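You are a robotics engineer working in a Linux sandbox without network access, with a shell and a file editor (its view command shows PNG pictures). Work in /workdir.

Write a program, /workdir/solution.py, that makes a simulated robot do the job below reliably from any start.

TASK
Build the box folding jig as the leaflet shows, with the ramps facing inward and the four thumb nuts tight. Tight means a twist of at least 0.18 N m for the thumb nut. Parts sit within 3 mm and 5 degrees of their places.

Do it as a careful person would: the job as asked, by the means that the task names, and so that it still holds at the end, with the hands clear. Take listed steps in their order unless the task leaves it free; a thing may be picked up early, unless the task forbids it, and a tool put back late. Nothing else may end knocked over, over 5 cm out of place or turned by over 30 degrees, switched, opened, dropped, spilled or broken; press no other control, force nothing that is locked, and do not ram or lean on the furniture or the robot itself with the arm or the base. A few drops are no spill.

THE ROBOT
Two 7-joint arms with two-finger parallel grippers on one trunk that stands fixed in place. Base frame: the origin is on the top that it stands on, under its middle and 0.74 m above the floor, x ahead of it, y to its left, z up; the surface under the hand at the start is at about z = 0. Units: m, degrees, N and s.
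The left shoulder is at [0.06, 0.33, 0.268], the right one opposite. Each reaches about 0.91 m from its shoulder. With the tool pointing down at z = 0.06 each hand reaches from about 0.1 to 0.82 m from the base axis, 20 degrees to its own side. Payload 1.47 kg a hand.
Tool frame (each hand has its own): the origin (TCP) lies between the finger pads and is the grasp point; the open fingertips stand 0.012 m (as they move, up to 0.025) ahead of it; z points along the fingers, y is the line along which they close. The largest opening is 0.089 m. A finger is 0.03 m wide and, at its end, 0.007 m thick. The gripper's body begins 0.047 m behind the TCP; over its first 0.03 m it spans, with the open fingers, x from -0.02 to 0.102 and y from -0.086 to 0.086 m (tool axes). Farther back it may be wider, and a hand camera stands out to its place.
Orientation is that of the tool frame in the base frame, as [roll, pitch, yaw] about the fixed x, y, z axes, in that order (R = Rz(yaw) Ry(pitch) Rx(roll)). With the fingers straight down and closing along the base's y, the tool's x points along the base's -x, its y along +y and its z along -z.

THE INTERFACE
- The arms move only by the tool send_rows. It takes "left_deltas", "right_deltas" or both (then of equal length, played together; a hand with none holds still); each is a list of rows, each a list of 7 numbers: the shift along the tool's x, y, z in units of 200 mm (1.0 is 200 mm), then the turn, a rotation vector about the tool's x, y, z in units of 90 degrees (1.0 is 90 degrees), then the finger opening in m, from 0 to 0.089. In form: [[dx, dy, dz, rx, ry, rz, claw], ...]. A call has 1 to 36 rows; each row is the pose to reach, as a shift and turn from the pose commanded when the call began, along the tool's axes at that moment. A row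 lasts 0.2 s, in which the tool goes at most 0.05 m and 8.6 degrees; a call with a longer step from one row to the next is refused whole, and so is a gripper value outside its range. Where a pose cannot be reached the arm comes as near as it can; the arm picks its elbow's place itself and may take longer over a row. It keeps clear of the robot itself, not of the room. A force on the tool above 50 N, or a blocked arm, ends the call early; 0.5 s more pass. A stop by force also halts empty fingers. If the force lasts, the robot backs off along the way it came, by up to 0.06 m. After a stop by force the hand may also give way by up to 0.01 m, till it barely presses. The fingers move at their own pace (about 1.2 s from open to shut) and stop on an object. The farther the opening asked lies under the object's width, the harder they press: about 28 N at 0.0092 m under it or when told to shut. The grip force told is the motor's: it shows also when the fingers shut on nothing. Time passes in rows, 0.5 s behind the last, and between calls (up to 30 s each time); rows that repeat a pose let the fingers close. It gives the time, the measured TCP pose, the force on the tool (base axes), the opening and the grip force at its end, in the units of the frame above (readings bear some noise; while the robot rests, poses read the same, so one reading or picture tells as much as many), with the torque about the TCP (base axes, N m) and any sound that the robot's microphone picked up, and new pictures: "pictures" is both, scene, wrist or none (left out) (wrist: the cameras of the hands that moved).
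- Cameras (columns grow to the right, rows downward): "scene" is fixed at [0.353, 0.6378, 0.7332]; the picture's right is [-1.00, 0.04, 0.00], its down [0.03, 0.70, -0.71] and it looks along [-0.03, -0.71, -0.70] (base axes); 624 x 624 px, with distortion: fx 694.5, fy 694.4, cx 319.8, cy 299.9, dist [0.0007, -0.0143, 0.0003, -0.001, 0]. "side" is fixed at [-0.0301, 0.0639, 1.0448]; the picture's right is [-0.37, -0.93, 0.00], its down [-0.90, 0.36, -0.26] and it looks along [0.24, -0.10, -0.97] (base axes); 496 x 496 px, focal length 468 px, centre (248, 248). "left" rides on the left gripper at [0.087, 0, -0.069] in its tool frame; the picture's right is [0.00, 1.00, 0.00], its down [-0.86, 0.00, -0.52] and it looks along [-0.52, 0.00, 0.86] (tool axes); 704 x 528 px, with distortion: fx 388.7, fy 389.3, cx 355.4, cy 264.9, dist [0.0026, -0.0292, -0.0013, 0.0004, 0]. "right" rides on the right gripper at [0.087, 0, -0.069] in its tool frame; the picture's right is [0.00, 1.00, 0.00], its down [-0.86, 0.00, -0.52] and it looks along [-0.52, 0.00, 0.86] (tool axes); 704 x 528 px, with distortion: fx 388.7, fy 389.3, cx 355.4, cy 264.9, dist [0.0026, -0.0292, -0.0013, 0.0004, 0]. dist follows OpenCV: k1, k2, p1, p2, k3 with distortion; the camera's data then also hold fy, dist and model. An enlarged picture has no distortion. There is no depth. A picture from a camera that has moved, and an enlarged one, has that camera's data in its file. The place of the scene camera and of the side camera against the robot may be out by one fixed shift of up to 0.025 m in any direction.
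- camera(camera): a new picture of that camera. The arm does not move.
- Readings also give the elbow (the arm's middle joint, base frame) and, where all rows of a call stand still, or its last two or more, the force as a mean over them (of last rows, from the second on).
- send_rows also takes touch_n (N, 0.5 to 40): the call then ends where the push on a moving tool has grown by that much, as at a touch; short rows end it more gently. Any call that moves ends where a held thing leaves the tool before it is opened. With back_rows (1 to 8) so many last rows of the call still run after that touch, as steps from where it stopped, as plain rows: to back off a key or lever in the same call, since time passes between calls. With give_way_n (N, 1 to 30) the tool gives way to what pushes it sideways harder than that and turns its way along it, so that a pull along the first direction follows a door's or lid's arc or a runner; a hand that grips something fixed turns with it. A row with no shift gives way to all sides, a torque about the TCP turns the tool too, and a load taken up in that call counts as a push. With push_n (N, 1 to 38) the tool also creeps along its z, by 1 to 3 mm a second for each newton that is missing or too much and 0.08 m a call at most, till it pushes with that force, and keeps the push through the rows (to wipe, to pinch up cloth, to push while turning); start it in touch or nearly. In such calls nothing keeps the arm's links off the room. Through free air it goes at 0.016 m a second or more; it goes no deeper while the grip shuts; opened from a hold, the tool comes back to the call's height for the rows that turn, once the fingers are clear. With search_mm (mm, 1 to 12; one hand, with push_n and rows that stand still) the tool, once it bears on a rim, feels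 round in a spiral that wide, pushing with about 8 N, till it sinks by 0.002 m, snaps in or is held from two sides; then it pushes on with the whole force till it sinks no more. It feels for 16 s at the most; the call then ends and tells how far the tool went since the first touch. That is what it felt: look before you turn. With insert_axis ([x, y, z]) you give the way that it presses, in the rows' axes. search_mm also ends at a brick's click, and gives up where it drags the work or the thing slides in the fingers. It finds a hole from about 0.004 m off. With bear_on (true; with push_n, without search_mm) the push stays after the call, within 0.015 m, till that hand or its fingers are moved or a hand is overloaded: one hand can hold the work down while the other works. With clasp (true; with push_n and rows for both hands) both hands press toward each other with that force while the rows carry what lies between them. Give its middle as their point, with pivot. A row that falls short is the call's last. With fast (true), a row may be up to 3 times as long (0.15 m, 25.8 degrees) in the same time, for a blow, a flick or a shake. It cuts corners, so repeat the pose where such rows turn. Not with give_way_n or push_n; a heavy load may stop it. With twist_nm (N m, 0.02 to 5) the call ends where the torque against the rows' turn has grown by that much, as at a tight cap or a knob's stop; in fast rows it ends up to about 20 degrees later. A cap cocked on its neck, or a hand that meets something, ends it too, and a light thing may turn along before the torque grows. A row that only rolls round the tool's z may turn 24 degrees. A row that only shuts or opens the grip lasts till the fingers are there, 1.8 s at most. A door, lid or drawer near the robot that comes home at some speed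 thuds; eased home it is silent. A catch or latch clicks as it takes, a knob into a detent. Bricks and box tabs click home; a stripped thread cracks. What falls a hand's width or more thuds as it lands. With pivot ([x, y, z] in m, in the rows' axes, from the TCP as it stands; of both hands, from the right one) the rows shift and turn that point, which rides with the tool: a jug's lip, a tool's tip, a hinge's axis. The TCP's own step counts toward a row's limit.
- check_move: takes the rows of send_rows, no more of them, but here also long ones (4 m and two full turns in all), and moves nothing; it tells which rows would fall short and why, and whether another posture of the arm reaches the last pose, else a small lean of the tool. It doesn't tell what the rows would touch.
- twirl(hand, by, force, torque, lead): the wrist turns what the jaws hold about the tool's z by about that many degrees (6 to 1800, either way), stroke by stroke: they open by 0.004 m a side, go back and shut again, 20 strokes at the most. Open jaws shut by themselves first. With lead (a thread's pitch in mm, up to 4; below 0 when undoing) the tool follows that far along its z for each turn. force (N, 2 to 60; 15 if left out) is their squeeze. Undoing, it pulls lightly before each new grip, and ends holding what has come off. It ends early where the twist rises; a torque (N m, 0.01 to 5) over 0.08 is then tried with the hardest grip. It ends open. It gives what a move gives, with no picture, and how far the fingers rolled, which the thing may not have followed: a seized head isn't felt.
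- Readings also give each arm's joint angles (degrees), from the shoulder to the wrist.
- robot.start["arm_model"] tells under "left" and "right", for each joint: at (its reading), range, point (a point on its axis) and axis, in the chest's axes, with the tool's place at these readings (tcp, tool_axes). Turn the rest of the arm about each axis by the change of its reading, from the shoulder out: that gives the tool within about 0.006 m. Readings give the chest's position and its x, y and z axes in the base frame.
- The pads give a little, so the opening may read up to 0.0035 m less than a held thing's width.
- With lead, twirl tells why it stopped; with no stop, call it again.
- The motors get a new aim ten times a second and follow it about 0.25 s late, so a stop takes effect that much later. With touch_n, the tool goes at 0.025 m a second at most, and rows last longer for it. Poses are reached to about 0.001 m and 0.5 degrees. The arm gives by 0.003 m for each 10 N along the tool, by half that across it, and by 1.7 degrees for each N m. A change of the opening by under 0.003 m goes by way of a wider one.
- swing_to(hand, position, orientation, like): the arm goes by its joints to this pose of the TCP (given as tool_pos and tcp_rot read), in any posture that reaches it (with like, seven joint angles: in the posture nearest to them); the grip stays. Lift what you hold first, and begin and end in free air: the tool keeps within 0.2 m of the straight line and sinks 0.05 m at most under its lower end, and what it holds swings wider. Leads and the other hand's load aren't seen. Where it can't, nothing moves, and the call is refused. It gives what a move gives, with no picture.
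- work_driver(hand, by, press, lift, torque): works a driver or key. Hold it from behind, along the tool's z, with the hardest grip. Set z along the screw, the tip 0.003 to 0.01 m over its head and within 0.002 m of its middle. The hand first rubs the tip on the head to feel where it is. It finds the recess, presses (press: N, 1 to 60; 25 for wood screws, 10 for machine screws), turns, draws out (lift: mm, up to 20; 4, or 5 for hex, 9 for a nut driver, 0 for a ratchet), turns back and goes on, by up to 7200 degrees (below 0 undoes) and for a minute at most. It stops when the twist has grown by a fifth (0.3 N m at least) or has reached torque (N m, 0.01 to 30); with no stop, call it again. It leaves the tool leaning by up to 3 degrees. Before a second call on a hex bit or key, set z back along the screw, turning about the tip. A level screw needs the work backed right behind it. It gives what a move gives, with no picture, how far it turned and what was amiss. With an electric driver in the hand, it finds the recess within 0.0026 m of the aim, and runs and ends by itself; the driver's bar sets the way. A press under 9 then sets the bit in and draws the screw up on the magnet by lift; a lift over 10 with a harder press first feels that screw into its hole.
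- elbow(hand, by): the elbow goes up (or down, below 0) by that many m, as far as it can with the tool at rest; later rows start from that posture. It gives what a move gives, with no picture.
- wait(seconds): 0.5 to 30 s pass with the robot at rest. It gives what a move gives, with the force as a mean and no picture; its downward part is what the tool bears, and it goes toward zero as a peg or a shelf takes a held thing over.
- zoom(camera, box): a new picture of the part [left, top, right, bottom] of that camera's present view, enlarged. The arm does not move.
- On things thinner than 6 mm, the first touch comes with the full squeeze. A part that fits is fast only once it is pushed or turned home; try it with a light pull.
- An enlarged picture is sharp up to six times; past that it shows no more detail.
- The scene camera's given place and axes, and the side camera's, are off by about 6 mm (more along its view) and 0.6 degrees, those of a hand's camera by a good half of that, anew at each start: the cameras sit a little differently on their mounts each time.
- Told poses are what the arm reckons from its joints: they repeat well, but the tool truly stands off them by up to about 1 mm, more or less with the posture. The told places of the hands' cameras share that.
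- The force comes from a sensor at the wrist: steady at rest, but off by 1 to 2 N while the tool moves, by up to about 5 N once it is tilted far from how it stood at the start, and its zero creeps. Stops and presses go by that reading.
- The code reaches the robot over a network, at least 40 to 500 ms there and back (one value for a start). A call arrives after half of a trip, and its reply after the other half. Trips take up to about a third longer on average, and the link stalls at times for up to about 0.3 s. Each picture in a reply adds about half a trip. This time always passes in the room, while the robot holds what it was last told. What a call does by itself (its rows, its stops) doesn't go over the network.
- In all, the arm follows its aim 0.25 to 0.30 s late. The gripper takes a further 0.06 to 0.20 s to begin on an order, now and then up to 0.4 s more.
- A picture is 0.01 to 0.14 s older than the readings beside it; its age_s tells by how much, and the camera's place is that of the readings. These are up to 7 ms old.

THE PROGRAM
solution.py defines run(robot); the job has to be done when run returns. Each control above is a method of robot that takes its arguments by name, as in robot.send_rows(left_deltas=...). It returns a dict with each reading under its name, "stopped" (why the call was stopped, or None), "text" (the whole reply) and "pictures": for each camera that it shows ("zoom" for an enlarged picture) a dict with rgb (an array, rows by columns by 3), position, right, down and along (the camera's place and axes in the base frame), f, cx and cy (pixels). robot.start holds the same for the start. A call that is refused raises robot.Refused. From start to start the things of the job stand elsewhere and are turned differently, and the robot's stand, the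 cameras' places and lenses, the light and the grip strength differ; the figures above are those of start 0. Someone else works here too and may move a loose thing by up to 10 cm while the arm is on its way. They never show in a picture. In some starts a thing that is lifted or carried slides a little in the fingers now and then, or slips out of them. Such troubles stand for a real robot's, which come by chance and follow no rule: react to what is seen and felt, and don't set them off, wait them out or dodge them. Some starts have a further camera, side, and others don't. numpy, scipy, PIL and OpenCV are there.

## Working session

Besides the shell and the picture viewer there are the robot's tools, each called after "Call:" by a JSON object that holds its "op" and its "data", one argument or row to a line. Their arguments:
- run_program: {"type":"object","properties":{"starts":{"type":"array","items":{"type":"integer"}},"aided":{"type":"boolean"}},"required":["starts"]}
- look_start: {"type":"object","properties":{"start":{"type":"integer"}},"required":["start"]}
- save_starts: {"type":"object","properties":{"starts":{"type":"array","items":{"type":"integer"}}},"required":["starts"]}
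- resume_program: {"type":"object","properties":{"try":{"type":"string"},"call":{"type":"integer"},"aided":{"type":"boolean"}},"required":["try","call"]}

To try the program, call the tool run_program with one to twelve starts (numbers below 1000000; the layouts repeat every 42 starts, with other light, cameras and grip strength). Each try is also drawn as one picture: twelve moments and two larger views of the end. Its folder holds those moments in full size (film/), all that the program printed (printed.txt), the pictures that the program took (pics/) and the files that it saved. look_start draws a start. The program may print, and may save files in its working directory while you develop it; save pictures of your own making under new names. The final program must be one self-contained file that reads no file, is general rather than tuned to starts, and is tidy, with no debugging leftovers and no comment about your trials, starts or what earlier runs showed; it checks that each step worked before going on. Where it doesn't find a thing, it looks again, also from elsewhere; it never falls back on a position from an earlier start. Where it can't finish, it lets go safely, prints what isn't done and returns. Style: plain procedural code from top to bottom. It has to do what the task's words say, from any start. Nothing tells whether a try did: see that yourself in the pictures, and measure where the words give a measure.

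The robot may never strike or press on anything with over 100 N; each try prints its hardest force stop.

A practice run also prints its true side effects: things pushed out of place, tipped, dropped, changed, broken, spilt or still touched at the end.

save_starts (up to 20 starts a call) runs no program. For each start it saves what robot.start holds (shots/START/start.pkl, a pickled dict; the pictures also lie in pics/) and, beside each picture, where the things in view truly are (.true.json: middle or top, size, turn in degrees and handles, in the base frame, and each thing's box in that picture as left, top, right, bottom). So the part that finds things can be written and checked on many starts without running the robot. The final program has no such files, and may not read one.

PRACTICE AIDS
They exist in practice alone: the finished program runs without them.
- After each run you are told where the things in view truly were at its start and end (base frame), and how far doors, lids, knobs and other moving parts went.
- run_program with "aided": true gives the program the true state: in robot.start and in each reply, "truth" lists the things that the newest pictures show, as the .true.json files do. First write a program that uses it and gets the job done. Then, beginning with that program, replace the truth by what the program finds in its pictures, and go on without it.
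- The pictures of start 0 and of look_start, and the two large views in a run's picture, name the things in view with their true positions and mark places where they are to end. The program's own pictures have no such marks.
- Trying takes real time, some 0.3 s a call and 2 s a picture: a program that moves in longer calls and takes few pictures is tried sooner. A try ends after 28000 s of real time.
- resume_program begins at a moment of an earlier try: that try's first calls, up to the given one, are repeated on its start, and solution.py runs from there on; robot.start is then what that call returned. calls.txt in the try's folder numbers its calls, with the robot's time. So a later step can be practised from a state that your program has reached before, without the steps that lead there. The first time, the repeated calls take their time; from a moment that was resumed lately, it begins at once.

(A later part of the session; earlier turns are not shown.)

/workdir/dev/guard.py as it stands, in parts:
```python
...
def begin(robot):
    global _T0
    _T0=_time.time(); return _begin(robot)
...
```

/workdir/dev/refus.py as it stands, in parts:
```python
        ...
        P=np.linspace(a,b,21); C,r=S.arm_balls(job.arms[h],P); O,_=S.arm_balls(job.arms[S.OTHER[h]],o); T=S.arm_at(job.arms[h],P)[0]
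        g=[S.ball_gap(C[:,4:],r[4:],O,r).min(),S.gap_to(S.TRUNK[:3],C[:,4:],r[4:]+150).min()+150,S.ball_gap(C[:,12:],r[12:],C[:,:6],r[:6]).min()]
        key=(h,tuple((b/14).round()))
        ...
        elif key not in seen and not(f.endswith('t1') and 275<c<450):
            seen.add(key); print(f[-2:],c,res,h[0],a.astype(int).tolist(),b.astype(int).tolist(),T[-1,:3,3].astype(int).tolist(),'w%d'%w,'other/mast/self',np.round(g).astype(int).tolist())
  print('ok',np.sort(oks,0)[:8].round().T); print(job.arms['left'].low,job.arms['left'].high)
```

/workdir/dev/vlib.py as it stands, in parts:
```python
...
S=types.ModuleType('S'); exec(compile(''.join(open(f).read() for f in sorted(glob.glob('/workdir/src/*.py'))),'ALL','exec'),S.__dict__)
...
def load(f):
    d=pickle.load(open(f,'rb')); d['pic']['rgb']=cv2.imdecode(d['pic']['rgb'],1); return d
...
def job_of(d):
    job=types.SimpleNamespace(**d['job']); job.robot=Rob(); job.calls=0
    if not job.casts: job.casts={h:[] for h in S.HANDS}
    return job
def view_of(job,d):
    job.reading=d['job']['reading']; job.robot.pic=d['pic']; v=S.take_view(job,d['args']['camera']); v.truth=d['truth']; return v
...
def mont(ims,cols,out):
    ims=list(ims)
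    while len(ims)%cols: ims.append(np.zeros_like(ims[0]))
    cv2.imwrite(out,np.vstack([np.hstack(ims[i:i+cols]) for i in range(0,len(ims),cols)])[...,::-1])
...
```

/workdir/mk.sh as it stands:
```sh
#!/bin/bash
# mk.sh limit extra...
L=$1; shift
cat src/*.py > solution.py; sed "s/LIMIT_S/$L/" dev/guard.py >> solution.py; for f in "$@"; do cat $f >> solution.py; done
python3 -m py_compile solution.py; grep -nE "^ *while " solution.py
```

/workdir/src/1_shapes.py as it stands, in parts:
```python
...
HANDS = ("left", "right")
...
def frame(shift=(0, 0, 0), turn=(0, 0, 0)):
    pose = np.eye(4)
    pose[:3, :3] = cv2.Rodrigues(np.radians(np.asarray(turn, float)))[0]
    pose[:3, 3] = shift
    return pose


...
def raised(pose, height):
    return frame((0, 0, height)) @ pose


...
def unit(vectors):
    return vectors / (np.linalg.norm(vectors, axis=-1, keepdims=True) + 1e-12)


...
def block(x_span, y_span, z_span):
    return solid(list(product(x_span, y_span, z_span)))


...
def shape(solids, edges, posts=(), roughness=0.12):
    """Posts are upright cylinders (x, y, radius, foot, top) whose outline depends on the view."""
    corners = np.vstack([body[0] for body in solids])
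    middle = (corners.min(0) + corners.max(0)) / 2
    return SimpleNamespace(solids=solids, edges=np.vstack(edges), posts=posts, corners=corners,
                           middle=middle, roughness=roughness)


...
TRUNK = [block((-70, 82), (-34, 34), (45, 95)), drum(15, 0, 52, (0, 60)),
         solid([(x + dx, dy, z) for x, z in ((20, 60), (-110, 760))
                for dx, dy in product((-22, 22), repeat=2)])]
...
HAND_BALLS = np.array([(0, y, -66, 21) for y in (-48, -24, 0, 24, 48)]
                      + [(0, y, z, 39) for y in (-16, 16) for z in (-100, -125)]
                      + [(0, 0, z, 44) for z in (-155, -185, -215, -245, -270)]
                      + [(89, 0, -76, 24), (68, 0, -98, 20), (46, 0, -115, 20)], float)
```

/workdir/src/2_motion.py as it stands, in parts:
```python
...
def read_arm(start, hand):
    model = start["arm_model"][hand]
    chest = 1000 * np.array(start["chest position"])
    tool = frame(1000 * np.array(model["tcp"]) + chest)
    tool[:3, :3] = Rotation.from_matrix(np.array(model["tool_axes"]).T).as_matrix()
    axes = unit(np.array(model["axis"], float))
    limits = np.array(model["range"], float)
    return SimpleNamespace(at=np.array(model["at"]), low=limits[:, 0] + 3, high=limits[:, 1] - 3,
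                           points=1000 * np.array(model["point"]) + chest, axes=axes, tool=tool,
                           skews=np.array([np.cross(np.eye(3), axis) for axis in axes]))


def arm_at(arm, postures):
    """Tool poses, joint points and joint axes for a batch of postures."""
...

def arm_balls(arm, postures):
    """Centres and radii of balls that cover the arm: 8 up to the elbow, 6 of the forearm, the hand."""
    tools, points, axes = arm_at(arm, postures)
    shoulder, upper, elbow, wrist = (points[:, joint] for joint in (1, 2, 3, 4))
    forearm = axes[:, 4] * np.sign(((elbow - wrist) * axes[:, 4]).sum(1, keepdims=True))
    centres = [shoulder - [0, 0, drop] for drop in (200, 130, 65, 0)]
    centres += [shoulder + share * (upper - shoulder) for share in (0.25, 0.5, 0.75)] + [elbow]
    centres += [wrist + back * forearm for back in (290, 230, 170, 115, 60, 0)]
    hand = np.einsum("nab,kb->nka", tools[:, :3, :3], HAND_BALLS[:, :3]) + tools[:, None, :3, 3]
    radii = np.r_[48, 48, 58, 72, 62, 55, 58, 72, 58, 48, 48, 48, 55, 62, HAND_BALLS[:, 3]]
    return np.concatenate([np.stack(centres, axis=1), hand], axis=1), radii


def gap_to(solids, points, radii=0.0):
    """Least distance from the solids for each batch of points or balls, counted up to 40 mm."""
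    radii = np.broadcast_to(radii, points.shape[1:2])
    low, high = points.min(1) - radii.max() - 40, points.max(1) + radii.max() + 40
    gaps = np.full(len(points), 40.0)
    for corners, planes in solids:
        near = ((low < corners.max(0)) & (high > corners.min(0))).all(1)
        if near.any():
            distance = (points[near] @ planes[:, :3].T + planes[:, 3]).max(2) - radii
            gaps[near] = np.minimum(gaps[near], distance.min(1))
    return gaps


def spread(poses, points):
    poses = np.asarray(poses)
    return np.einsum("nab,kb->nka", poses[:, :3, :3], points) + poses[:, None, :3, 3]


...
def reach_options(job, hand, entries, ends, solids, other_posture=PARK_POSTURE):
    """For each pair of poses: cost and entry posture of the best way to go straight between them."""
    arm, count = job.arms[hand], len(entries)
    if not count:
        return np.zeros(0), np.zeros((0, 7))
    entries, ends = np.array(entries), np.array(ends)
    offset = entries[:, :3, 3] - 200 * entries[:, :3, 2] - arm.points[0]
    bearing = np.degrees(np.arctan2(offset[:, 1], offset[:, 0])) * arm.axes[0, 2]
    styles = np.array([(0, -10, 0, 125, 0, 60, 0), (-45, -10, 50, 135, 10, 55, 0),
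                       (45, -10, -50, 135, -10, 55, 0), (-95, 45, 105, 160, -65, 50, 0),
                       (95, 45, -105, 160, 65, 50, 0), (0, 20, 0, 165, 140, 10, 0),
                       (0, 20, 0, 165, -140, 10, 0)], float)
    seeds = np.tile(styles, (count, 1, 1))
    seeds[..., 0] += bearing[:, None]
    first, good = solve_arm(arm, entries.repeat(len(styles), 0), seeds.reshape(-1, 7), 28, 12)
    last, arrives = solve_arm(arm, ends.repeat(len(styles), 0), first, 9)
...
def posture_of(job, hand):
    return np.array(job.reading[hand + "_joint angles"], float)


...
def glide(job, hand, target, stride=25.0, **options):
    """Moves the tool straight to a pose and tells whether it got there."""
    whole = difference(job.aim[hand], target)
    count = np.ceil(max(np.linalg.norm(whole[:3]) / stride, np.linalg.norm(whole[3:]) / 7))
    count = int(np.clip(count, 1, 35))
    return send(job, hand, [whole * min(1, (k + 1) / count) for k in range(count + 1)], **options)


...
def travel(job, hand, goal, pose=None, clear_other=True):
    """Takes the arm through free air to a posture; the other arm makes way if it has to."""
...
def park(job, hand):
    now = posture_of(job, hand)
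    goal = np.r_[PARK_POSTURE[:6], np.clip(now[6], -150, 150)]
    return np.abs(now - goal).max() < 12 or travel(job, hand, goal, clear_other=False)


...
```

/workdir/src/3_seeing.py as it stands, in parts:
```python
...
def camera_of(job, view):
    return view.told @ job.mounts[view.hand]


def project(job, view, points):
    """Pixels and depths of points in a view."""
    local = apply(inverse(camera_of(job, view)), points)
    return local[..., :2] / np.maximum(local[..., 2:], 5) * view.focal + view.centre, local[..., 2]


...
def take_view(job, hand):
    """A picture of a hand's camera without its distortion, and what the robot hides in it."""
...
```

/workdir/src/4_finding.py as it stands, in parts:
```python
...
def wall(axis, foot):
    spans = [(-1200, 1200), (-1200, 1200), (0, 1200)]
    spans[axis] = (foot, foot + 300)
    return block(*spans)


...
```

```bash
cd /workdir && cat > dev/up.py <<'EOF'
def run(robot):
    job=begin(robot)
    job.walls, job.leaflet = [wall(0, 680), wall(1, 610)], [block((470, 900), (-1200, 1200), (0, 280))]
    for hand in HANDS: glide(job, hand, raised(job.aim[hand], max(0, 300 - job.aim[hand][2, 3])), 45)
    park(job,'left'); park(job,'right')
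    for q in([-70,-45,0,135,80,75,90],[-70,-25,0,152,80,75,90],[-110,-35,0,140,60,60,90]):
        if travel(job,'right',np.array(q,float)): take_view(job,'right')
EOF
./mk.sh 200 dev/up.py; python3 - <<'EOF'
import sys; sys.path.insert(0,'/workdir/dev'); from vlib import *
d=load('runs/011_start1/v0256.pkl'); job=job_of(d); arm=job.arms['right']
for q in([-70,-45,0,135,80,75,90],[-70,-25,0,152,80,75,90],[-110,-35,0,140,60,60,90]):
    T=S.arm_at(arm,np.array(q,float))[0][0]; C=T@S.frame(S.CAMERA_IN_TOOL,(0,-31,0)); print(q,T[:3,3].round(),C[:3,3].round(),C[:3,2])
EOF
```

```text
[-70, -45, 0, 135, 80, 75, 90] [ 368. -547.  552.] [ 286. -558.  478.] [0.93 0.1  0.36]
[-70, -25, 0, 152, 80, 75, 90] [ 376. -567.  299.] [ 280. -540.  250.] [ 0.99 -0.06  0.16]
[-110, -35, 0, 140, 60, 60, 90] [  71. -745.  391.] [  -3. -670.  356.] [ 0.7  -0.72 -0.04]
```

Call:
{"op": "run_program", "data": {
  "starts": [1,34,17,4,13,32],
  "aided": true
}}

```text
start 1: the program ran to its end; ended at 18 s after 12 calls; force stops 0; side effects: none; picture: runs/015_start1/film.png
truly, at the start (base frame, m): jig base middle [0.348, 0.13, 0.036], turned -90.0 degrees; long fence middle [0.526, 0.401, 0.033], turned -153.0 degrees; short fence middle [0.402, 0.385, 0.03], turned -90.0 degrees; long fence middle [0.334, 0.385, 0.034], turned -90.0 degrees; short fence middle [0.137, 0.117, 0.022], turned 102.0 degrees; corner clamp middle [0.579, -0.161, 0.006], turned -133.0 degrees; corner clamp middle [0.188, -0.266, 0.006], turned -60.0 degrees; corner clamp middle [0.136, -0.158, 0.006], turned 53.0 degrees; corner clamp middle [0.439, -0.301, 0.006], turned -107.0 degrees; thumb nut middle [0.308, -0.291, 0.007], turned 4.0 degrees; thumb nut middle [0.259, -0.179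, 0.015], turned 78.0 degrees; thumb nut middle [0.369, -0.061, 0.015], turned 128.0 degrees; thumb nut middle [0.166, -0.033, 0.007], turned 7.0 degrees; clamp board middle [0.368, -0.125, 0.004], turned -90.0 degrees; jig leaflet middle [0.619, 0.121, 0.133], turned -89.0 degrees; fence board middle [0.368, 0.385, 0.004], turned -90.0 degrees
truly, at the end (base frame, m): jig base middle [0.348, 0.13, 0.036], turned -90.0 degrees; long fence middle [0.526, 0.401, 0.033], turned -153.0 degrees; short fence middle [0.402, 0.385, 0.03], turned -90.0 degrees; long fence middle [0.334, 0.385, 0.034], turned -90.0 degrees; short fence middle [0.137, 0.117, 0.022], turned 102.0 degrees; corner clamp middle [0.579, -0.161, 0.006], turned -133.0 degrees; corner clamp middle [0.188, -0.266, 0.006], turned -60.0 degrees; corner clamp middle [0.136, -0.158, 0.006], turned 53.0 degrees; corner clamp middle [0.439, -0.301, 0.006], turned -107.0 degrees; thumb nut middle [0.308, -0.291, 0.007], turned 4.0 degrees; thumb nut middle [0.259, -0.179, 0.015], turned 78.0 degrees; thumb nut middle [0.369, -0.061, 0.015], turned 128.0 degrees; thumb nut middle [0.166, -0.033, 0.007], turned 7.0 degrees; fence board middle [0.368, 0.385, 0.004], turned -90.0 degrees

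start 34: the program ran to its end; ended at 13 s after 11 calls; force stops 0; side effects: none; picture: runs/015_start34/film.png
truly, at the start (base frame, m): jig base middle [0.283, -0.275, 0.036], turned -167.0 degrees; long fence middle [0.559, 0.034, 0.026], turned -130.0 degrees; short fence middle [0.382, 0.017, 0.03], turned 117.0 degrees; long fence middle [0.27, 0.079, 0.034], turned -107.0 degrees; short fence middle [0.159, 0.013, 0.027], turned 114.0 degrees; corner clamp middle [0.31, -0.588, 0.014], turned -39.0 degrees; corner clamp middle [0.312, -0.469, 0.014], turned -171.0 degrees; corner clamp middle [0.117, -0.626, 0.006], turned -25.0 degrees; corner clamp middle [0.199, -0.463, 0.014], turned 65.0 degrees; thumb nut middle [0.082, -0.501, 0.007], turned 108.0 degrees; thumb nut middle [0.584, -0.577, 0.007], turned -67.0 degrees; thumb nut middle [0.399, -0.675, 0.007], turned -36.0 degrees; thumb nut middle [0.477, -0.672, 0.007], turned -83.0 degrees; fence board middle [0.318, -0.015, 0.004], turned -90.0 degrees; jig leaflet middle [0.573, -0.296, 0.133], turned -90.0 degrees; red t-shirt middle [0.04, -0.993, 0.011], its own corners (two of the hem, then the upper outer ends) [[0.068, -1.103, 0.013], [-0.007, -1.102, 0.007], [-0.026, -1.023, 0.009], [0.104, -1.022, 0.011]], the middle of its top edge [0.045, -1.105, 0.009], 29% lying open
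truly, at the end (base frame, m): jig base middle [0.283, -0.275, 0.036], turned -167.0 degrees; long fence middle [0.559, 0.034, 0.026], turned -130.0 degrees; short fence middle [0.382, 0.017, 0.03], turned 117.0 degrees; long fence middle [0.27, 0.079, 0.034], turned -107.0 degrees; short fence middle [0.159, 0.013, 0.027], turned 114.0 degrees; corner clamp middle [0.31, -0.588, 0.014], turned -39.0 degrees; corner clamp middle [0.312, -0.469, 0.014], turned -171.0 degrees; corner clamp middle [0.117, -0.626, 0.006], turned -25.0 degrees; corner clamp middle [0.199, -0.463, 0.014], turned 65.0 degrees; thumb nut middle [0.082, -0.501, 0.007], turned 108.0 degrees; thumb nut middle [0.584, -0.577, 0.007], turned -67.0 degrees; thumb nut middle [0.399, -0.675, 0.007], turned -36.0 degrees; thumb nut middle [0.477, -0.672, 0.007], turned -83.0 degrees

start 17: the program ran to its end; ended at 15 s after 11 calls; force stops 0; side effects: none; picture: runs/015_start17/film.png
truly, at the start (base frame, m): jig base middle [0.298, -0.22, 0.036], turned -90.0 degrees; long fence middle [0.416, 0.042, 0.034], turned -92.0 degrees; short fence middle [0.348, 0.045, 0.03], turned -92.0 degrees; long fence middle [0.28, 0.047, 0.034], turned -92.0 degrees; short fence middle [0.166, 0.045, 0.029], turned 8.0 degrees; corner clamp middle [0.458, -0.576, 0.014], turned -8.0 degrees; corner clamp middle [0.221, -0.465, 0.014], turned -13.0 degrees; corner clamp middle [0.084, -0.492, 0.006], turned -124.0 degrees; corner clamp middle [0.102, -0.606, 0.006], turned -176.0 degrees; thumb nut middle [0.247, -0.401, 0.015], turned -79.0 degrees; thumb nut middle [0.545, -0.477, 0.007], turned -83.0 degrees; thumb nut middle [0.38, -0.598, 0.007], turned 96.0 degrees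; thumb nut middle [0.192, -0.379, 0.012], turned 4.0 degrees; jig leaflet middle [0.573, -0.21, 0.133], turned -92.0 degrees; red t-shirt middle [0.04, -0.943, 0.011], its own corners (two of the hem, then the upper outer ends) [[0.068, -1.053, 0.013], [-0.007, -1.052, 0.007], [-0.026, -0.973, 0.009], [0.104, -0.972, 0.011]], the middle of its top edge [0.045, -1.055, 0.009], 29% lying open; fence board middle [0.314, 0.046, 0.004], turned -92.0 degrees
truly, at the end (base frame, m): jig base middle [0.298, -0.22, 0.036], turned -90.0 degrees; long fence middle [0.416, 0.042, 0.034], turned -92.0 degrees; short fence middle [0.348, 0.045, 0.03], turned -92.0 degrees; long fence middle [0.28, 0.047, 0.034], turned -92.0 degrees; short fence middle [0.166, 0.045, 0.029], turned 8.0 degrees; corner clamp middle [0.458, -0.576, 0.014], turned -8.0 degrees; corner clamp middle [0.221, -0.465, 0.014], turned -13.0 degrees; corner clamp middle [0.084, -0.492, 0.006], turned -124.0 degrees; corner clamp middle [0.102, -0.606, 0.006], turned -176.0 degrees; thumb nut middle [0.247, -0.401, 0.015], turned -79.0 degrees; thumb nut middle [0.545, -0.477, 0.007], turned -83.0 degrees; thumb nut middle [0.38, -0.598, 0.007], turned 96.0 degrees; thumb nut middle [0.192, -0.379, 0.012], turned 4.0 degrees; red t-shirt middle [0.04, -0.943, 0.011], its own corners (two of the hem, then the upper outer ends) [[0.068, -1.053, 0.013], [-0.007, -1.052, 0.007], [-0.026, -0.973, 0.009], [0.104, -0.972, 0.011]], the middle of its top edge [0.045, -1.055, 0.009], 29% lying open

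start 4: the program ran to its end; ended at 17 s after 11 calls; force stops 0; side effects: none; picture: runs/015_start4/film.png
truly, at the start (base frame, m): jig base middle [0.255, -0.17, 0.036], turned 98.0 degrees; long fence middle [0.495, 0.182, 0.033], turned -112.0 degrees; short fence middle [0.346, 0.088, 0.03], turned 86.0 degrees; long fence middle [0.216, 0.187, 0.026], turned -160.0 degrees; short fence middle [0.192, 0.038, 0.027], turned -28.0 degrees; corner clamp middle [0.422, -0.387, 0.014], turned 150.0 degrees; corner clamp middle [0.434, -0.566, 0.006], turned 89.0 degrees; corner clamp middle [0.134, -0.447, 0.006], turned 27.0 degrees; corner clamp middle [0.252, -0.416, 0.014], turned -128.0 degrees; thumb nut middle [0.348, -0.521, 0.012], turned -72.0 degrees; thumb nut middle [0.257, -0.579, 0.007], turned -86.0 degrees; thumb nut middle [0.269, -0.504, 0.015], turned 13.0 degrees; thumb nut middle [0.432, -0.164, 0.007], turned -46.0 degrees; jig leaflet middle [0.617, -0.181, 0.133], turned -91.0 degrees; fence board middle [0.368, 0.085, 0.004], turned -90.0 degrees; red t-shirt middle [0.09, -0.893, 0.011], its own corners (two of the hem, then the upper outer ends) [[0.118, -1.003, 0.013], [0.043, -1.002, 0.007], [0.024, -0.923, 0.009], [0.154, -0.922, 0.011]], the middle of its top edge [0.095, -1.005, 0.009], 29% lying open
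truly, at the end (base frame, m): jig base middle [0.255, -0.17, 0.036], turned 98.0 degrees; long fence middle [0.495, 0.182, 0.033], turned -112.0 degrees; short fence middle [0.346, 0.088, 0.03], turned 86.0 degrees; long fence middle [0.216, 0.187, 0.026], turned -160.0 degrees; short fence middle [0.192, 0.038, 0.027], turned -28.0 degrees; corner clamp middle [0.422, -0.387, 0.014], turned 150.0 degrees; corner clamp middle [0.434, -0.566, 0.006], turned 89.0 degrees; corner clamp middle [0.134, -0.447, 0.006], turned 27.0 degrees; corner clamp middle [0.252, -0.416, 0.014], turned -128.0 degrees; thumb nut middle [0.348, -0.521, 0.012], turned -72.0 degrees; thumb nut middle [0.257, -0.579, 0.007], turned -86.0 degrees; thumb nut middle [0.269, -0.504, 0.015], turned 13.0 degrees; thumb nut middle [0.432, -0.164, 0.007], turned -46.0 degrees; red t-shirt middle [0.09, -0.893, 0.011], its own corners (two of the hem, then the upper outer ends) [[0.118, -1.003, 0.013], [0.043, -1.002, 0.007], [0.024, -0.923, 0.009], [0.154, -0.922, 0.011]], the middle of its top edge [0.095, -1.005, 0.009], 29% lying open

start 13: the program ran to its end; ended at 14 s after 11 calls; force stops 0; side effects: none; picture: runs/015_start13/film.png
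truly, at the start (base frame, m): jig base middle [0.298, -0.22, 0.036], turned -90.0 degrees; long fence middle [0.47, 0.118, 0.033], turned -31.0 degrees; short fence middle [0.208, 0.139, 0.029], turned 111.0 degrees; long fence middle [0.328, -0.003, 0.034], turned 2.0 degrees; short fence middle [0.097, -0.027, 0.022], turned 68.0 degrees; corner clamp middle [0.473, -0.555, 0.011], turned 3.0 degrees; corner clamp middle [0.352, -0.431, 0.014], turned -90.0 degrees; corner clamp middle [0.209, -0.542, 0.014], turned 135.0 degrees; corner clamp middle [0.532, -0.457, 0.006], turned 177.0 degrees; thumb nut middle [0.284, -0.485, 0.015], turned -84.0 degrees; thumb nut middle [0.297, -0.544, 0.015], turned 89.0 degrees; thumb nut middle [0.435, -0.477, 0.015], turned -72.0 degrees; thumb nut middle [0.315, -0.631, 0.007], turned 113.0 degrees; jig leaflet middle [0.58, -0.195, 0.133], turned -90.0 degrees; fence board middle [0.318, 0.035, 0.004], turned -90.0 degrees; red t-shirt middle [0.04, -0.943, 0.011], its own corners (two of the hem, then the upper outer ends) [[0.068, -1.053, 0.013], [-0.007, -1.052, 0.007], [-0.026, -0.973, 0.009], [0.104, -0.972, 0.011]], the middle of its top edge [0.045, -1.055, 0.009], 29% lying open
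truly, at the end (base frame, m): jig base middle [0.298, -0.22, 0.036], turned -90.0 degrees; long fence middle [0.47, 0.118, 0.033], turned -31.0 degrees; short fence middle [0.208, 0.139, 0.029], turned 111.0 degrees; long fence middle [0.328, -0.003, 0.034], turned 2.0 degrees; short fence middle [0.097, -0.027, 0.022], turned 68.0 degrees; corner clamp middle [0.473, -0.555, 0.011], turned 3.0 degrees; corner clamp middle [0.352, -0.431, 0.014], turned -90.0 degrees; corner clamp middle [0.209, -0.542, 0.014], turned 135.0 degrees; corner clamp middle [0.532, -0.457, 0.006], turned 177.0 degrees; thumb nut middle [0.284, -0.485, 0.015], turned -84.0 degrees; thumb nut middle [0.297, -0.544, 0.015], turned 89.0 degrees; thumb nut middle [0.435, -0.477, 0.015], turned -72.0 degrees; thumb nut middle [0.315, -0.631, 0.007], turned 113.0 degrees; red t-shirt middle [0.04, -0.943, 0.011], its own corners (two of the hem, then the upper outer ends) [[0.068, -1.053, 0.013], [-0.007, -1.052, 0.007], [-0.026, -0.973, 0.009], [0.104, -0.972, 0.011]], the middle of its top edge [0.045, -1.055, 0.009], 29% lying open

start 32: the program ran to its end; ended at 19 s after 11 calls; force stops 0; side effects: none; picture: runs/015_start32/film.png
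truly, at the start (base frame, m): jig base middle [0.348, 0.03, 0.036], turned -90.0 degrees; long fence middle [0.47, 0.285, 0.034], turned -90.0 degrees; short fence middle [0.402, 0.285, 0.03], turned -90.0 degrees; long fence middle [0.334, 0.285, 0.034], turned -90.0 degrees; short fence middle [0.223, 0.233, 0.03], turned -168.0 degrees; corner clamp middle [0.488, -0.378, 0.006], turned 51.0 degrees; corner clamp middle [0.149, -0.002, 0.006], turned -113.0 degrees; corner clamp middle [0.165, -0.243, 0.006], turned 74.0 degrees; corner clamp middle [0.327, -0.259, 0.014], turned 71.0 degrees; thumb nut middle [0.303, -0.16, 0.015], turned 33.0 degrees; thumb nut middle [0.257, -0.261, 0.015], turned 97.0 degrees; thumb nut middle [0.413, -0.295, 0.015], turned -88.0 degrees; thumb nut middle [0.118, -0.1, 0.007], turned 133.0 degrees; clamp board middle [0.368, -0.225, 0.004], turned -90.0 degrees; fence board middle [0.368, 0.285, 0.004], turned -90.0 degrees; jig leaflet middle [0.608, 0.03, 0.133], turned -90.0 degrees
truly, at the end (base frame, m): jig base middle [0.348, 0.03, 0.036], turned -90.0 degrees; long fence middle [0.47, 0.285, 0.034], turned -90.0 degrees; short fence middle [0.402, 0.285, 0.03], turned -90.0 degrees; long fence middle [0.334, 0.285, 0.034], turned -90.0 degrees; short fence middle [0.223, 0.233, 0.03], turned -168.0 degrees; corner clamp middle [0.488, -0.378, 0.006], turned 51.0 degrees; corner clamp middle [0.149, -0.002, 0.006], turned -113.0 degrees; corner clamp middle [0.165, -0.243, 0.006], turned 74.0 degrees; corner clamp middle [0.327, -0.259, 0.014], turned 71.0 degrees; thumb nut middle [0.303, -0.16, 0.015], turned 33.0 degrees; thumb nut middle [0.257, -0.261, 0.015], turned 97.0 degrees; thumb nut middle [0.413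, -0.295, 0.015], turned -88.0 degrees; thumb nut middle [0.118, -0.1, 0.007], turned 133.0 degrees; red t-shirt middle [0.09, -0.693, 0.011], its own corners (two of the hem, then the upper outer ends) [[0.118, -0.803, 0.013], [0.042, -0.802, 0.007], [0.024, -0.723, 0.009], [0.153, -0.722, 0.011]], the middle of its top edge [0.095, -0.805, 0.009], 29% lying open; fence board middle [0.368, 0.285, 0.004], turned -90.0 degrees; yellow t-shirt middle [0.3, -0.693, 0.011], its own corners (two of the hem, then the upper outer ends) [[0.328, -0.803, 0.013], [0.252, -0.802, 0.007], [0.234, -0.723, 0.009], [0.363, -0.722, 0.011]], the middle of its top edge [0.305, -0.805, 0.009], 28% lying open
```

```bash
cd /workdir && cat > dev/shelf.py <<'EOF'
import sys; sys.path.insert(0,'/workdir/dev'); from vlib import *
ims=[]
for n in(1,34,32):
    for f in sorted(glob.glob(f'runs/015_start{n}/v*.pkl')):
        d=load(f); job=job_of(d); v=view_of(job,d); im=v.rgb.clip(0,255).astype(np.uint8)
        for x,z,c in((500,600,(255,0,0)),(500,700,(0,0,255)),(695 if n==34 else 745,700,(255,255,255))):
            u,dp=S.project(job,v,np.array([(x,y,z) for y in range(-1200,600,25)]))
            for p in u[dp>20]: cv2.circle(im,p.astype(int).tolist(),2,c,-1)
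        ims.append(cv2.resize(im,None,fx=.7,fy=.7,interpolation=cv2.INTER_AREA))
mont(ims,3,'/tmp/o.png')
EOF
python3 dev/shelf.py
```

```text
(no output)
```

View /tmp/o.png

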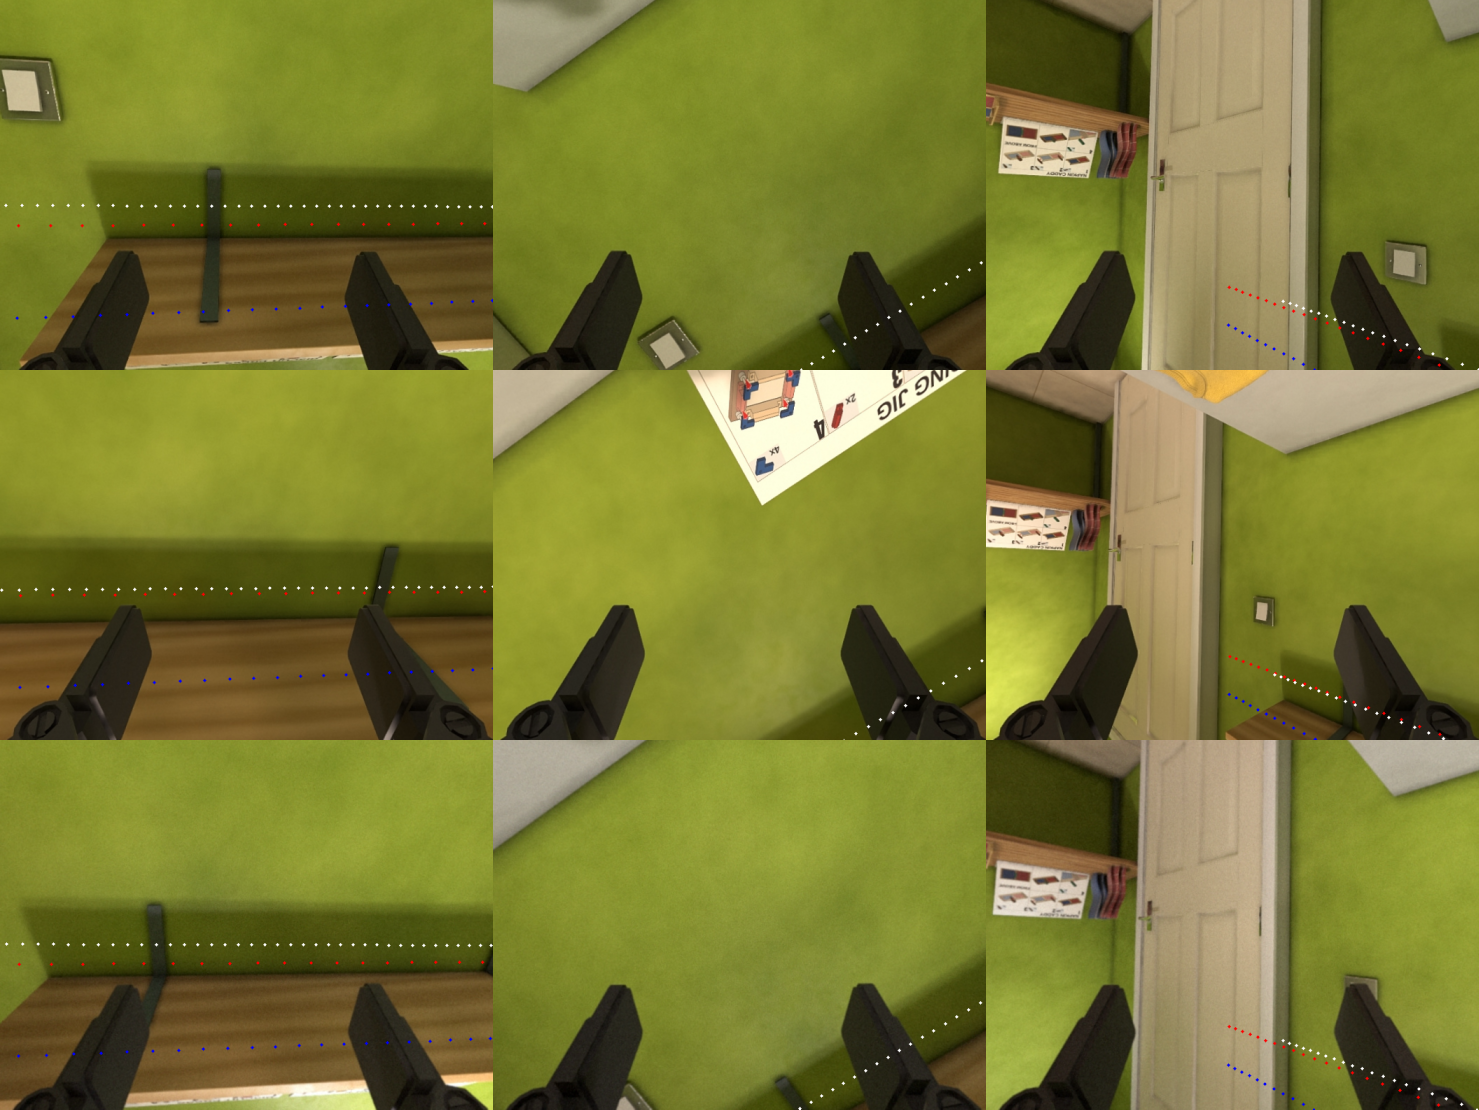

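```bash
cd /workdir; cat > dev/balls.py <<'EOF'
import sys; sys.path.insert(0,'/workdir/dev'); from vlib import *
ims=[]
for a in sys.argv[1:]:
    n,cam=a.split(':'); r=Rob(); r.start=pickle.load(open(f'shots/{n}/start.pkl','rb')); job=S.begin(r); p=r.start['pictures'][cam]; s=620/p['rgb'].shape[0]; im=cv2.resize(p['rgb'],(620,620))
    R=np.c_[p['right'],p['down'],p['along']]; eye=np.array(p['position'])*1000
    pr=lambda c:((lambda l:((l[:2]/l[2]*p['f']+(p['cx'],p['cy']))*s,l[2]))((c-eye)@R))
    for h in S.HANDS:
        q=S.posture_of(job,h); print(a,h,q,job.arms[h].axes[0]); C,rr=S.arm_balls(job.arms[h],q); _,P,A=S.arm_at(job.arms[h],q)
        for c,k in zip(C[0],rr):
            u,z=pr(c)
            if z>100: cv2.circle(im,u.astype(int).tolist(),int(k*p['f']*s/z),(255,0,0),1)
        for j in(1,3,5):
            u,z=pr(P[0,j]); w,z2=pr(P[0,j]+100*A[0,j])
            if min(z,z2)>100: cv2.arrowedLine(im,u.astype(int).tolist(),w.astype(int).tolist(),(0,0,255),2)
    ims.append(im)
mont(ims,2,'/tmp/o.png')
EOF
python3 dev/balls.py 13:scene 34:scene 13:side 0:side
```

```text
13:scene left [  24.8    9.7   16.9   95.8   -2.9   75.  -137.8] [ 0.  0. -1.]
13:scene right [-86.8 -15.3  -1.7 117.4  -0.5  78.   91.6] [0. 0. 1.]
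34:scene left [  32.3   14.7   11.7   98.7   -3.2   66.9 -135.1] [ 0.  0. -1.]
34:scene right [-88.6 -14.3  -0.2 126.9   0.   67.4  91.2] [0. 0. 1.]
13:side left [  24.8    9.7   16.9   95.8   -2.9   75.  -137.8] [ 0.  0. -1.]
13:side right [-86.8 -15.3  -1.7 117.4  -0.5  78.   91.6] [0. 0. 1.]
0:side left [  31.6   12.7   11.7   81.9   -2.5   85.7 -136.7] [ 0.  0. -1.]
0:side right [-56.1 -33.7  30.5 126.4  16.4  83.8 148.3] [0. 0. 1.]
```

View /tmp/o.png

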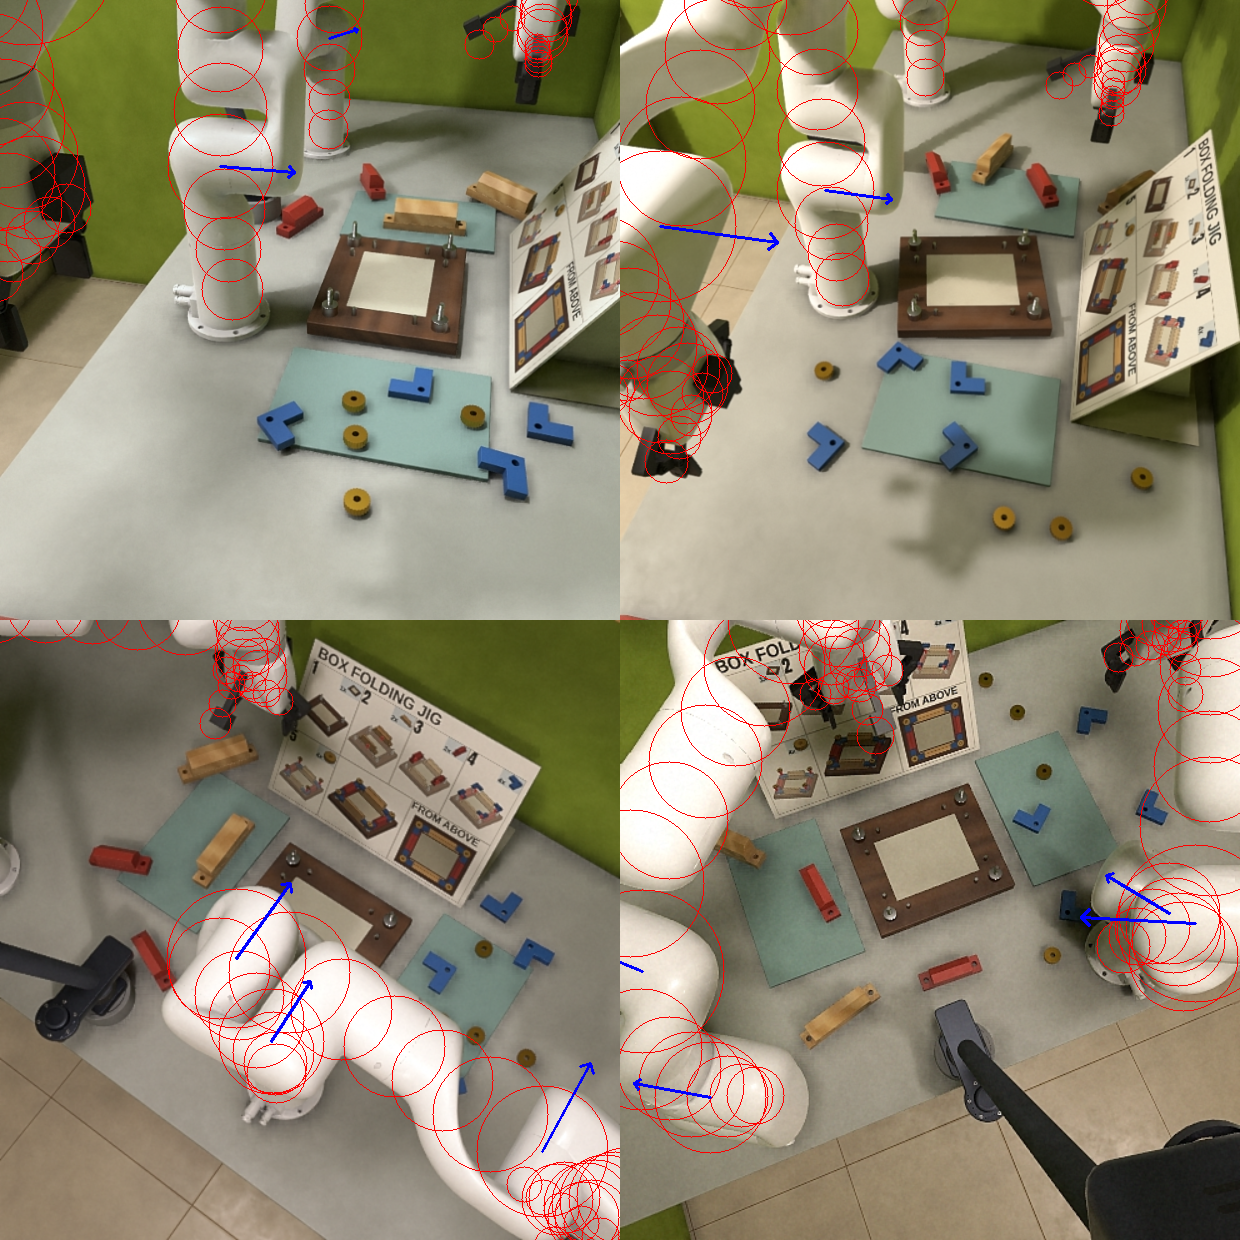

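```bash
cd /workdir && python3 - <<'EOF'
f='src/1_shapes.py'; s=open(f).read()
s+='''
# Balls that cover an arm: the place along the link, the place along its joint's axis, the radius.
COLUMN_BALLS = ((200, 0, 48), (130, 0, 48), (65, 0, 56))
UPPER_ARM_BALLS = ((0, 0, 66), (0, 62, 54), (85, 62, 52), (150, 0, 58), (150, 55, 50), (220, 0, 56))
ELBOW_BALLS = ((0, -50, 56), (0, 32, 56))
FOREARM_BALLS = ((290, 0, 58), (230, 0, 50), (170, -15, 48), (115, -45, 42), (60, -50, 44), (0, -40, 54), (0, 35, 54))
SHOULDER, ELBOW, FOREARM, HAND = np.cumsum([len(COLUMN_BALLS), len(UPPER_ARM_BALLS), len(ELBOW_BALLS), len(FOREARM_BALLS)])
'''
open(f,'w').write(s)
f='src/2_motion.py'; s=open(f).read()
a=s.index('def arm_balls'); b=s.index('def gap_to')
s=s[:a]+'''def arm_balls(arm, postures):
    """Centres and radii of balls that cover the arm from its foot to its hand, without the fingers."""
    tools, points, axes = arm_at(arm, postures)
    links = ((1, np.array((0, 0, -1)), COLUMN_BALLS), (1, arm.side * axes[:, 2], UPPER_ARM_BALLS),
             (3, 0, ELBOW_BALLS), (5, -arm.side * axes[:, 4], FOREARM_BALLS))
    centres = [points[:, joint] + along * direction + aside * arm.side * axes[:, joint]
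               for joint, direction, balls in links for along, aside, _ in balls]
    radii = [radius for _, _, balls in links for _, _, radius in balls]
    return np.hstack([np.stack(centres, axis=1), spread(tools, HAND_BALLS[:, :3])]), np.r_[radii, HAND_BALLS[:, 3]]


'''+s[b:]
s=s.replace('''axes=axes, tool=tool,
''','''axes=axes, tool=tool, side=np.sign(axes[0, 2]),
''').replace("* arm.axes[0, 2]","* arm.side")
open(f,'w').write(s)
f='dev/vlib.py'; s=open(f).read()
s=s.replace("    return job\ndef view_of","    for a in job.arms.values(): a.side=np.sign(a.axes[0,2])\n    return job\ndef view_of")
open(f,'w').write(s)
f='dev/refus.py'; s=open(f).read()
s=s.replace("C[:,4:],r[4:]","C[:,3:],r[3:]").replace("C[:,12:],r[12:],C[:,:6],r[:6]","C[:,S.FOREARM+3:],r[S.FOREARM+3:],C[:,:S.ELBOW-1],r[:S.ELBOW-1]").replace("a.astype(int).tolist(),","")
open(f,'w').write(s)
EOF
python3 dev/refus.py runs/011_start1 runs/011_start4 runs/011_start29 | grep -v "t1 2[5-7]\|t1 45"; python3 dev/balls.py 13:side 0:side 17:side 0:scene >/dev/null
```

```text
t1 143 REF r [76, 1, 4, 126, 0, 53, -22] [138, 116, 169] w29 other/mast/self [5, 50, 186]
t1 158 REF l [78, 36, -1, 89, 1, 55, -29] [195, -270, 94] w88 other/mast/self [-11, 51, 232]
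t1 159 REF l [78, 32, -1, 85, 1, 63, -29] [194, -271, 155] w88 other/mast/self [-10, 51, 232]
t1 228 REF l [75, 36, 2, 89, -2, 55, 153] [204, -268, 94] w88 other/mast/self [-4, 60, 216]
t1 229 REF l [75, 32, 3, 85, -2, 63, 153] [196, -271, 155] w88 other/mast/self [-10, 58, 216]
t1 232 REF l [45, 44, 42, 87, -32, 61, -10] [207, -270, 99] w88 other/mast/self [10, 118, 241]
t1 233 REF l [45, 40, 44, 84, -29, 68, -11] [201, -268, 153] w88 other/mast/self [-5, 115, 241]
t1 236 REF l [35, 55, 61, 86, -50, 69, -1] [199, -270, 93] w88 other/mast/self [3, 123, 263]
t1 237 REF l [35, 51, 64, 82, -46, 75, -3] [198, -273, 154] w88 other/mast/self [-7, 123, 267]
t1 241 REF l [46, 44, 40, 88, -31, 60, 170] [207, -265, 87] w88 other/mast/self [11, 123, 266]
t1 242 REF l [46, 39, 43, 84, -28, 67, 168] [197, -273, 160] w88 other/mast/self [-10, 128, 268]
t4 112 REF r [-107, -34, 36, 167, -152, -45, 101] [140, -434, 94] w88 other/mast/self [321, 111, -9]
t4 113 REF r [-106, -43, 30, 162, -156, -60, 102] [139, -429, 153] w88 other/mast/self [308, 105, -19]
t4 184 REF r [-8, -30, 20, 159, -167, -51, 37] [191, -275, 139] w48 other/mast/self [288, 105, 8]
t4 185 REF r [-8, -36, 17, 152, -168, -63, 37] [196, -273, 201] w48 other/mast/self [289, 112, -4]
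29 338 REF r [75, 45, 6, 85, 14, 22, -31] [180, 400, 98] w88 other/mast/self [-42, 57, 246]
29 342 REF r [58, 59, 37, 63, -33, 53, -4] [190, 398, 94] w88 other/mast/self [-23, 113, 271]
29 348 REF r [52, 51, 35, 84, -32, 25, -2] [182, 400, 103] w88 other/mast/self [-6, 128, 275]
29 349 REF r [50, 46, 39, 83, -29, 32, -4] [179, 398, 163] w88 other/mast/self [-2, 131, 273]
29 352 REF r [80, 44, 0, 85, 22, 23, 144] [178, 400, 106] w88 other/mast/self [-44, 42, 256]
29 355 REF r [74, 40, -1, 74, 20, 39, 143] [246, 402, 209] w88 other/mast/self [10, 67, 270]
29 356 REF r [50, 68, 59, 61, -56, 61, 4] [184, 400, 97] w88 other/mast/self [-18, 99, 295]
29 364 REF r [38, 66, 62, 81, -67, 39, 13] [171, 400, 102] w88 other/mast/self [-7, 125, 274]
ok [[19. 22. 24. 25. 25. 27. 28. 29.]
 [24. 25. 30. 33. 33. 33. 38. 38.]
 [18. 19. 27. 29. 32. 34. 37. 38.]]
[-172. -113. -172.    0. -172.  -92. -172.] [172. 115. 172. 178. 172. 175. 172.]
```

View /tmp/o.png

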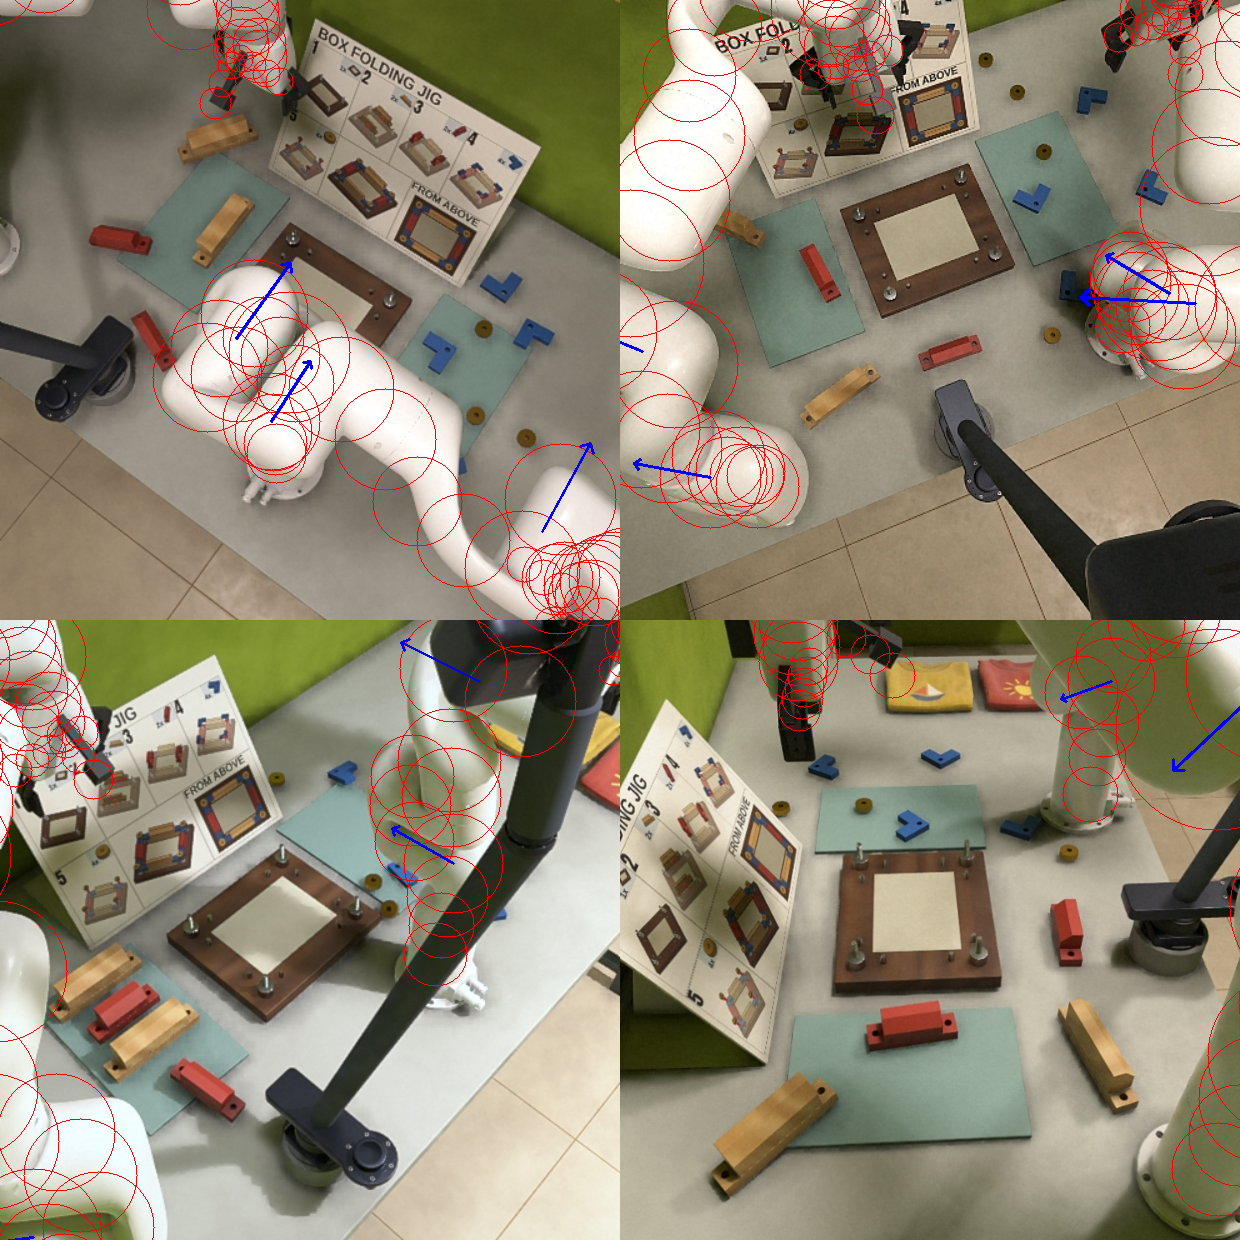

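```bash
cd /workdir; cat > dev/mast.py <<'EOF'
import sys; sys.path.insert(0,'/workdir/dev'); from vlib import *
c=np.array([10,0,70.]); picks=[]
for f in sorted(glob.glob('runs/01[01]_start*/v*.pkl')):
    d=pickle.load(open(f,'rb')); p=d['pic']; R=np.c_[p['right'],p['down'],p['along']]; eye=np.array(p['position'])*1000
    l=(c-eye)@R; u=l[:2]/l[2]*p['f']+(p['cx'],p['cy'])
    if l[2]>100 and l[2]<450 and 60<u[0]<640 and 70<u[1]<330 and all(S.unit(eye-c)@o[1]<.95 for o in picks): picks.append((f,S.unit(eye-c)))
ims=[]
for f,_ in picks[:6]:
    d=load(f); job=job_of(d); v=view_of(job,d); u,z=S.project(job,v,c); s=z/210; M=np.float32([[s,0,230-s*u[0]],[0,s,230-s*u[1]]]); print(f,S.camera_of(job,v)[:3,3].round(),M[:,2],s)
    im=cv2.warpAffine((255*(v.rgb.clip(0,255)/255)**.6).astype(np.uint8),M,(460,460),flags=cv2.INTER_CUBIC)
    for C,_ in S.TRUNK[:-4]:
        P,zz=S.project(job,v,C)
        if zz.min()>20: cv2.polylines(im,[cv2.convexHull((P@M[:,:2].T+M[:,2]).astype(np.int32))],True,(255,0,0))
    ims.append(im)
mont(ims,3,'/tmp/o.png')
EOF
python3 dev/mast.py
```

```text
runs/010_start11/v0006.pkl [220. -95. 465.] [-844.04 -350.36] 1.9188884970269429
runs/011_start4/v0399.pkl [  2. -87. 340.] [-350.87  114.32] 1.1812974564862466
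runs/011_start4/v0412.pkl [ 94.  14. 373.] [-125.43  -90.18] 1.4389760003347043
```

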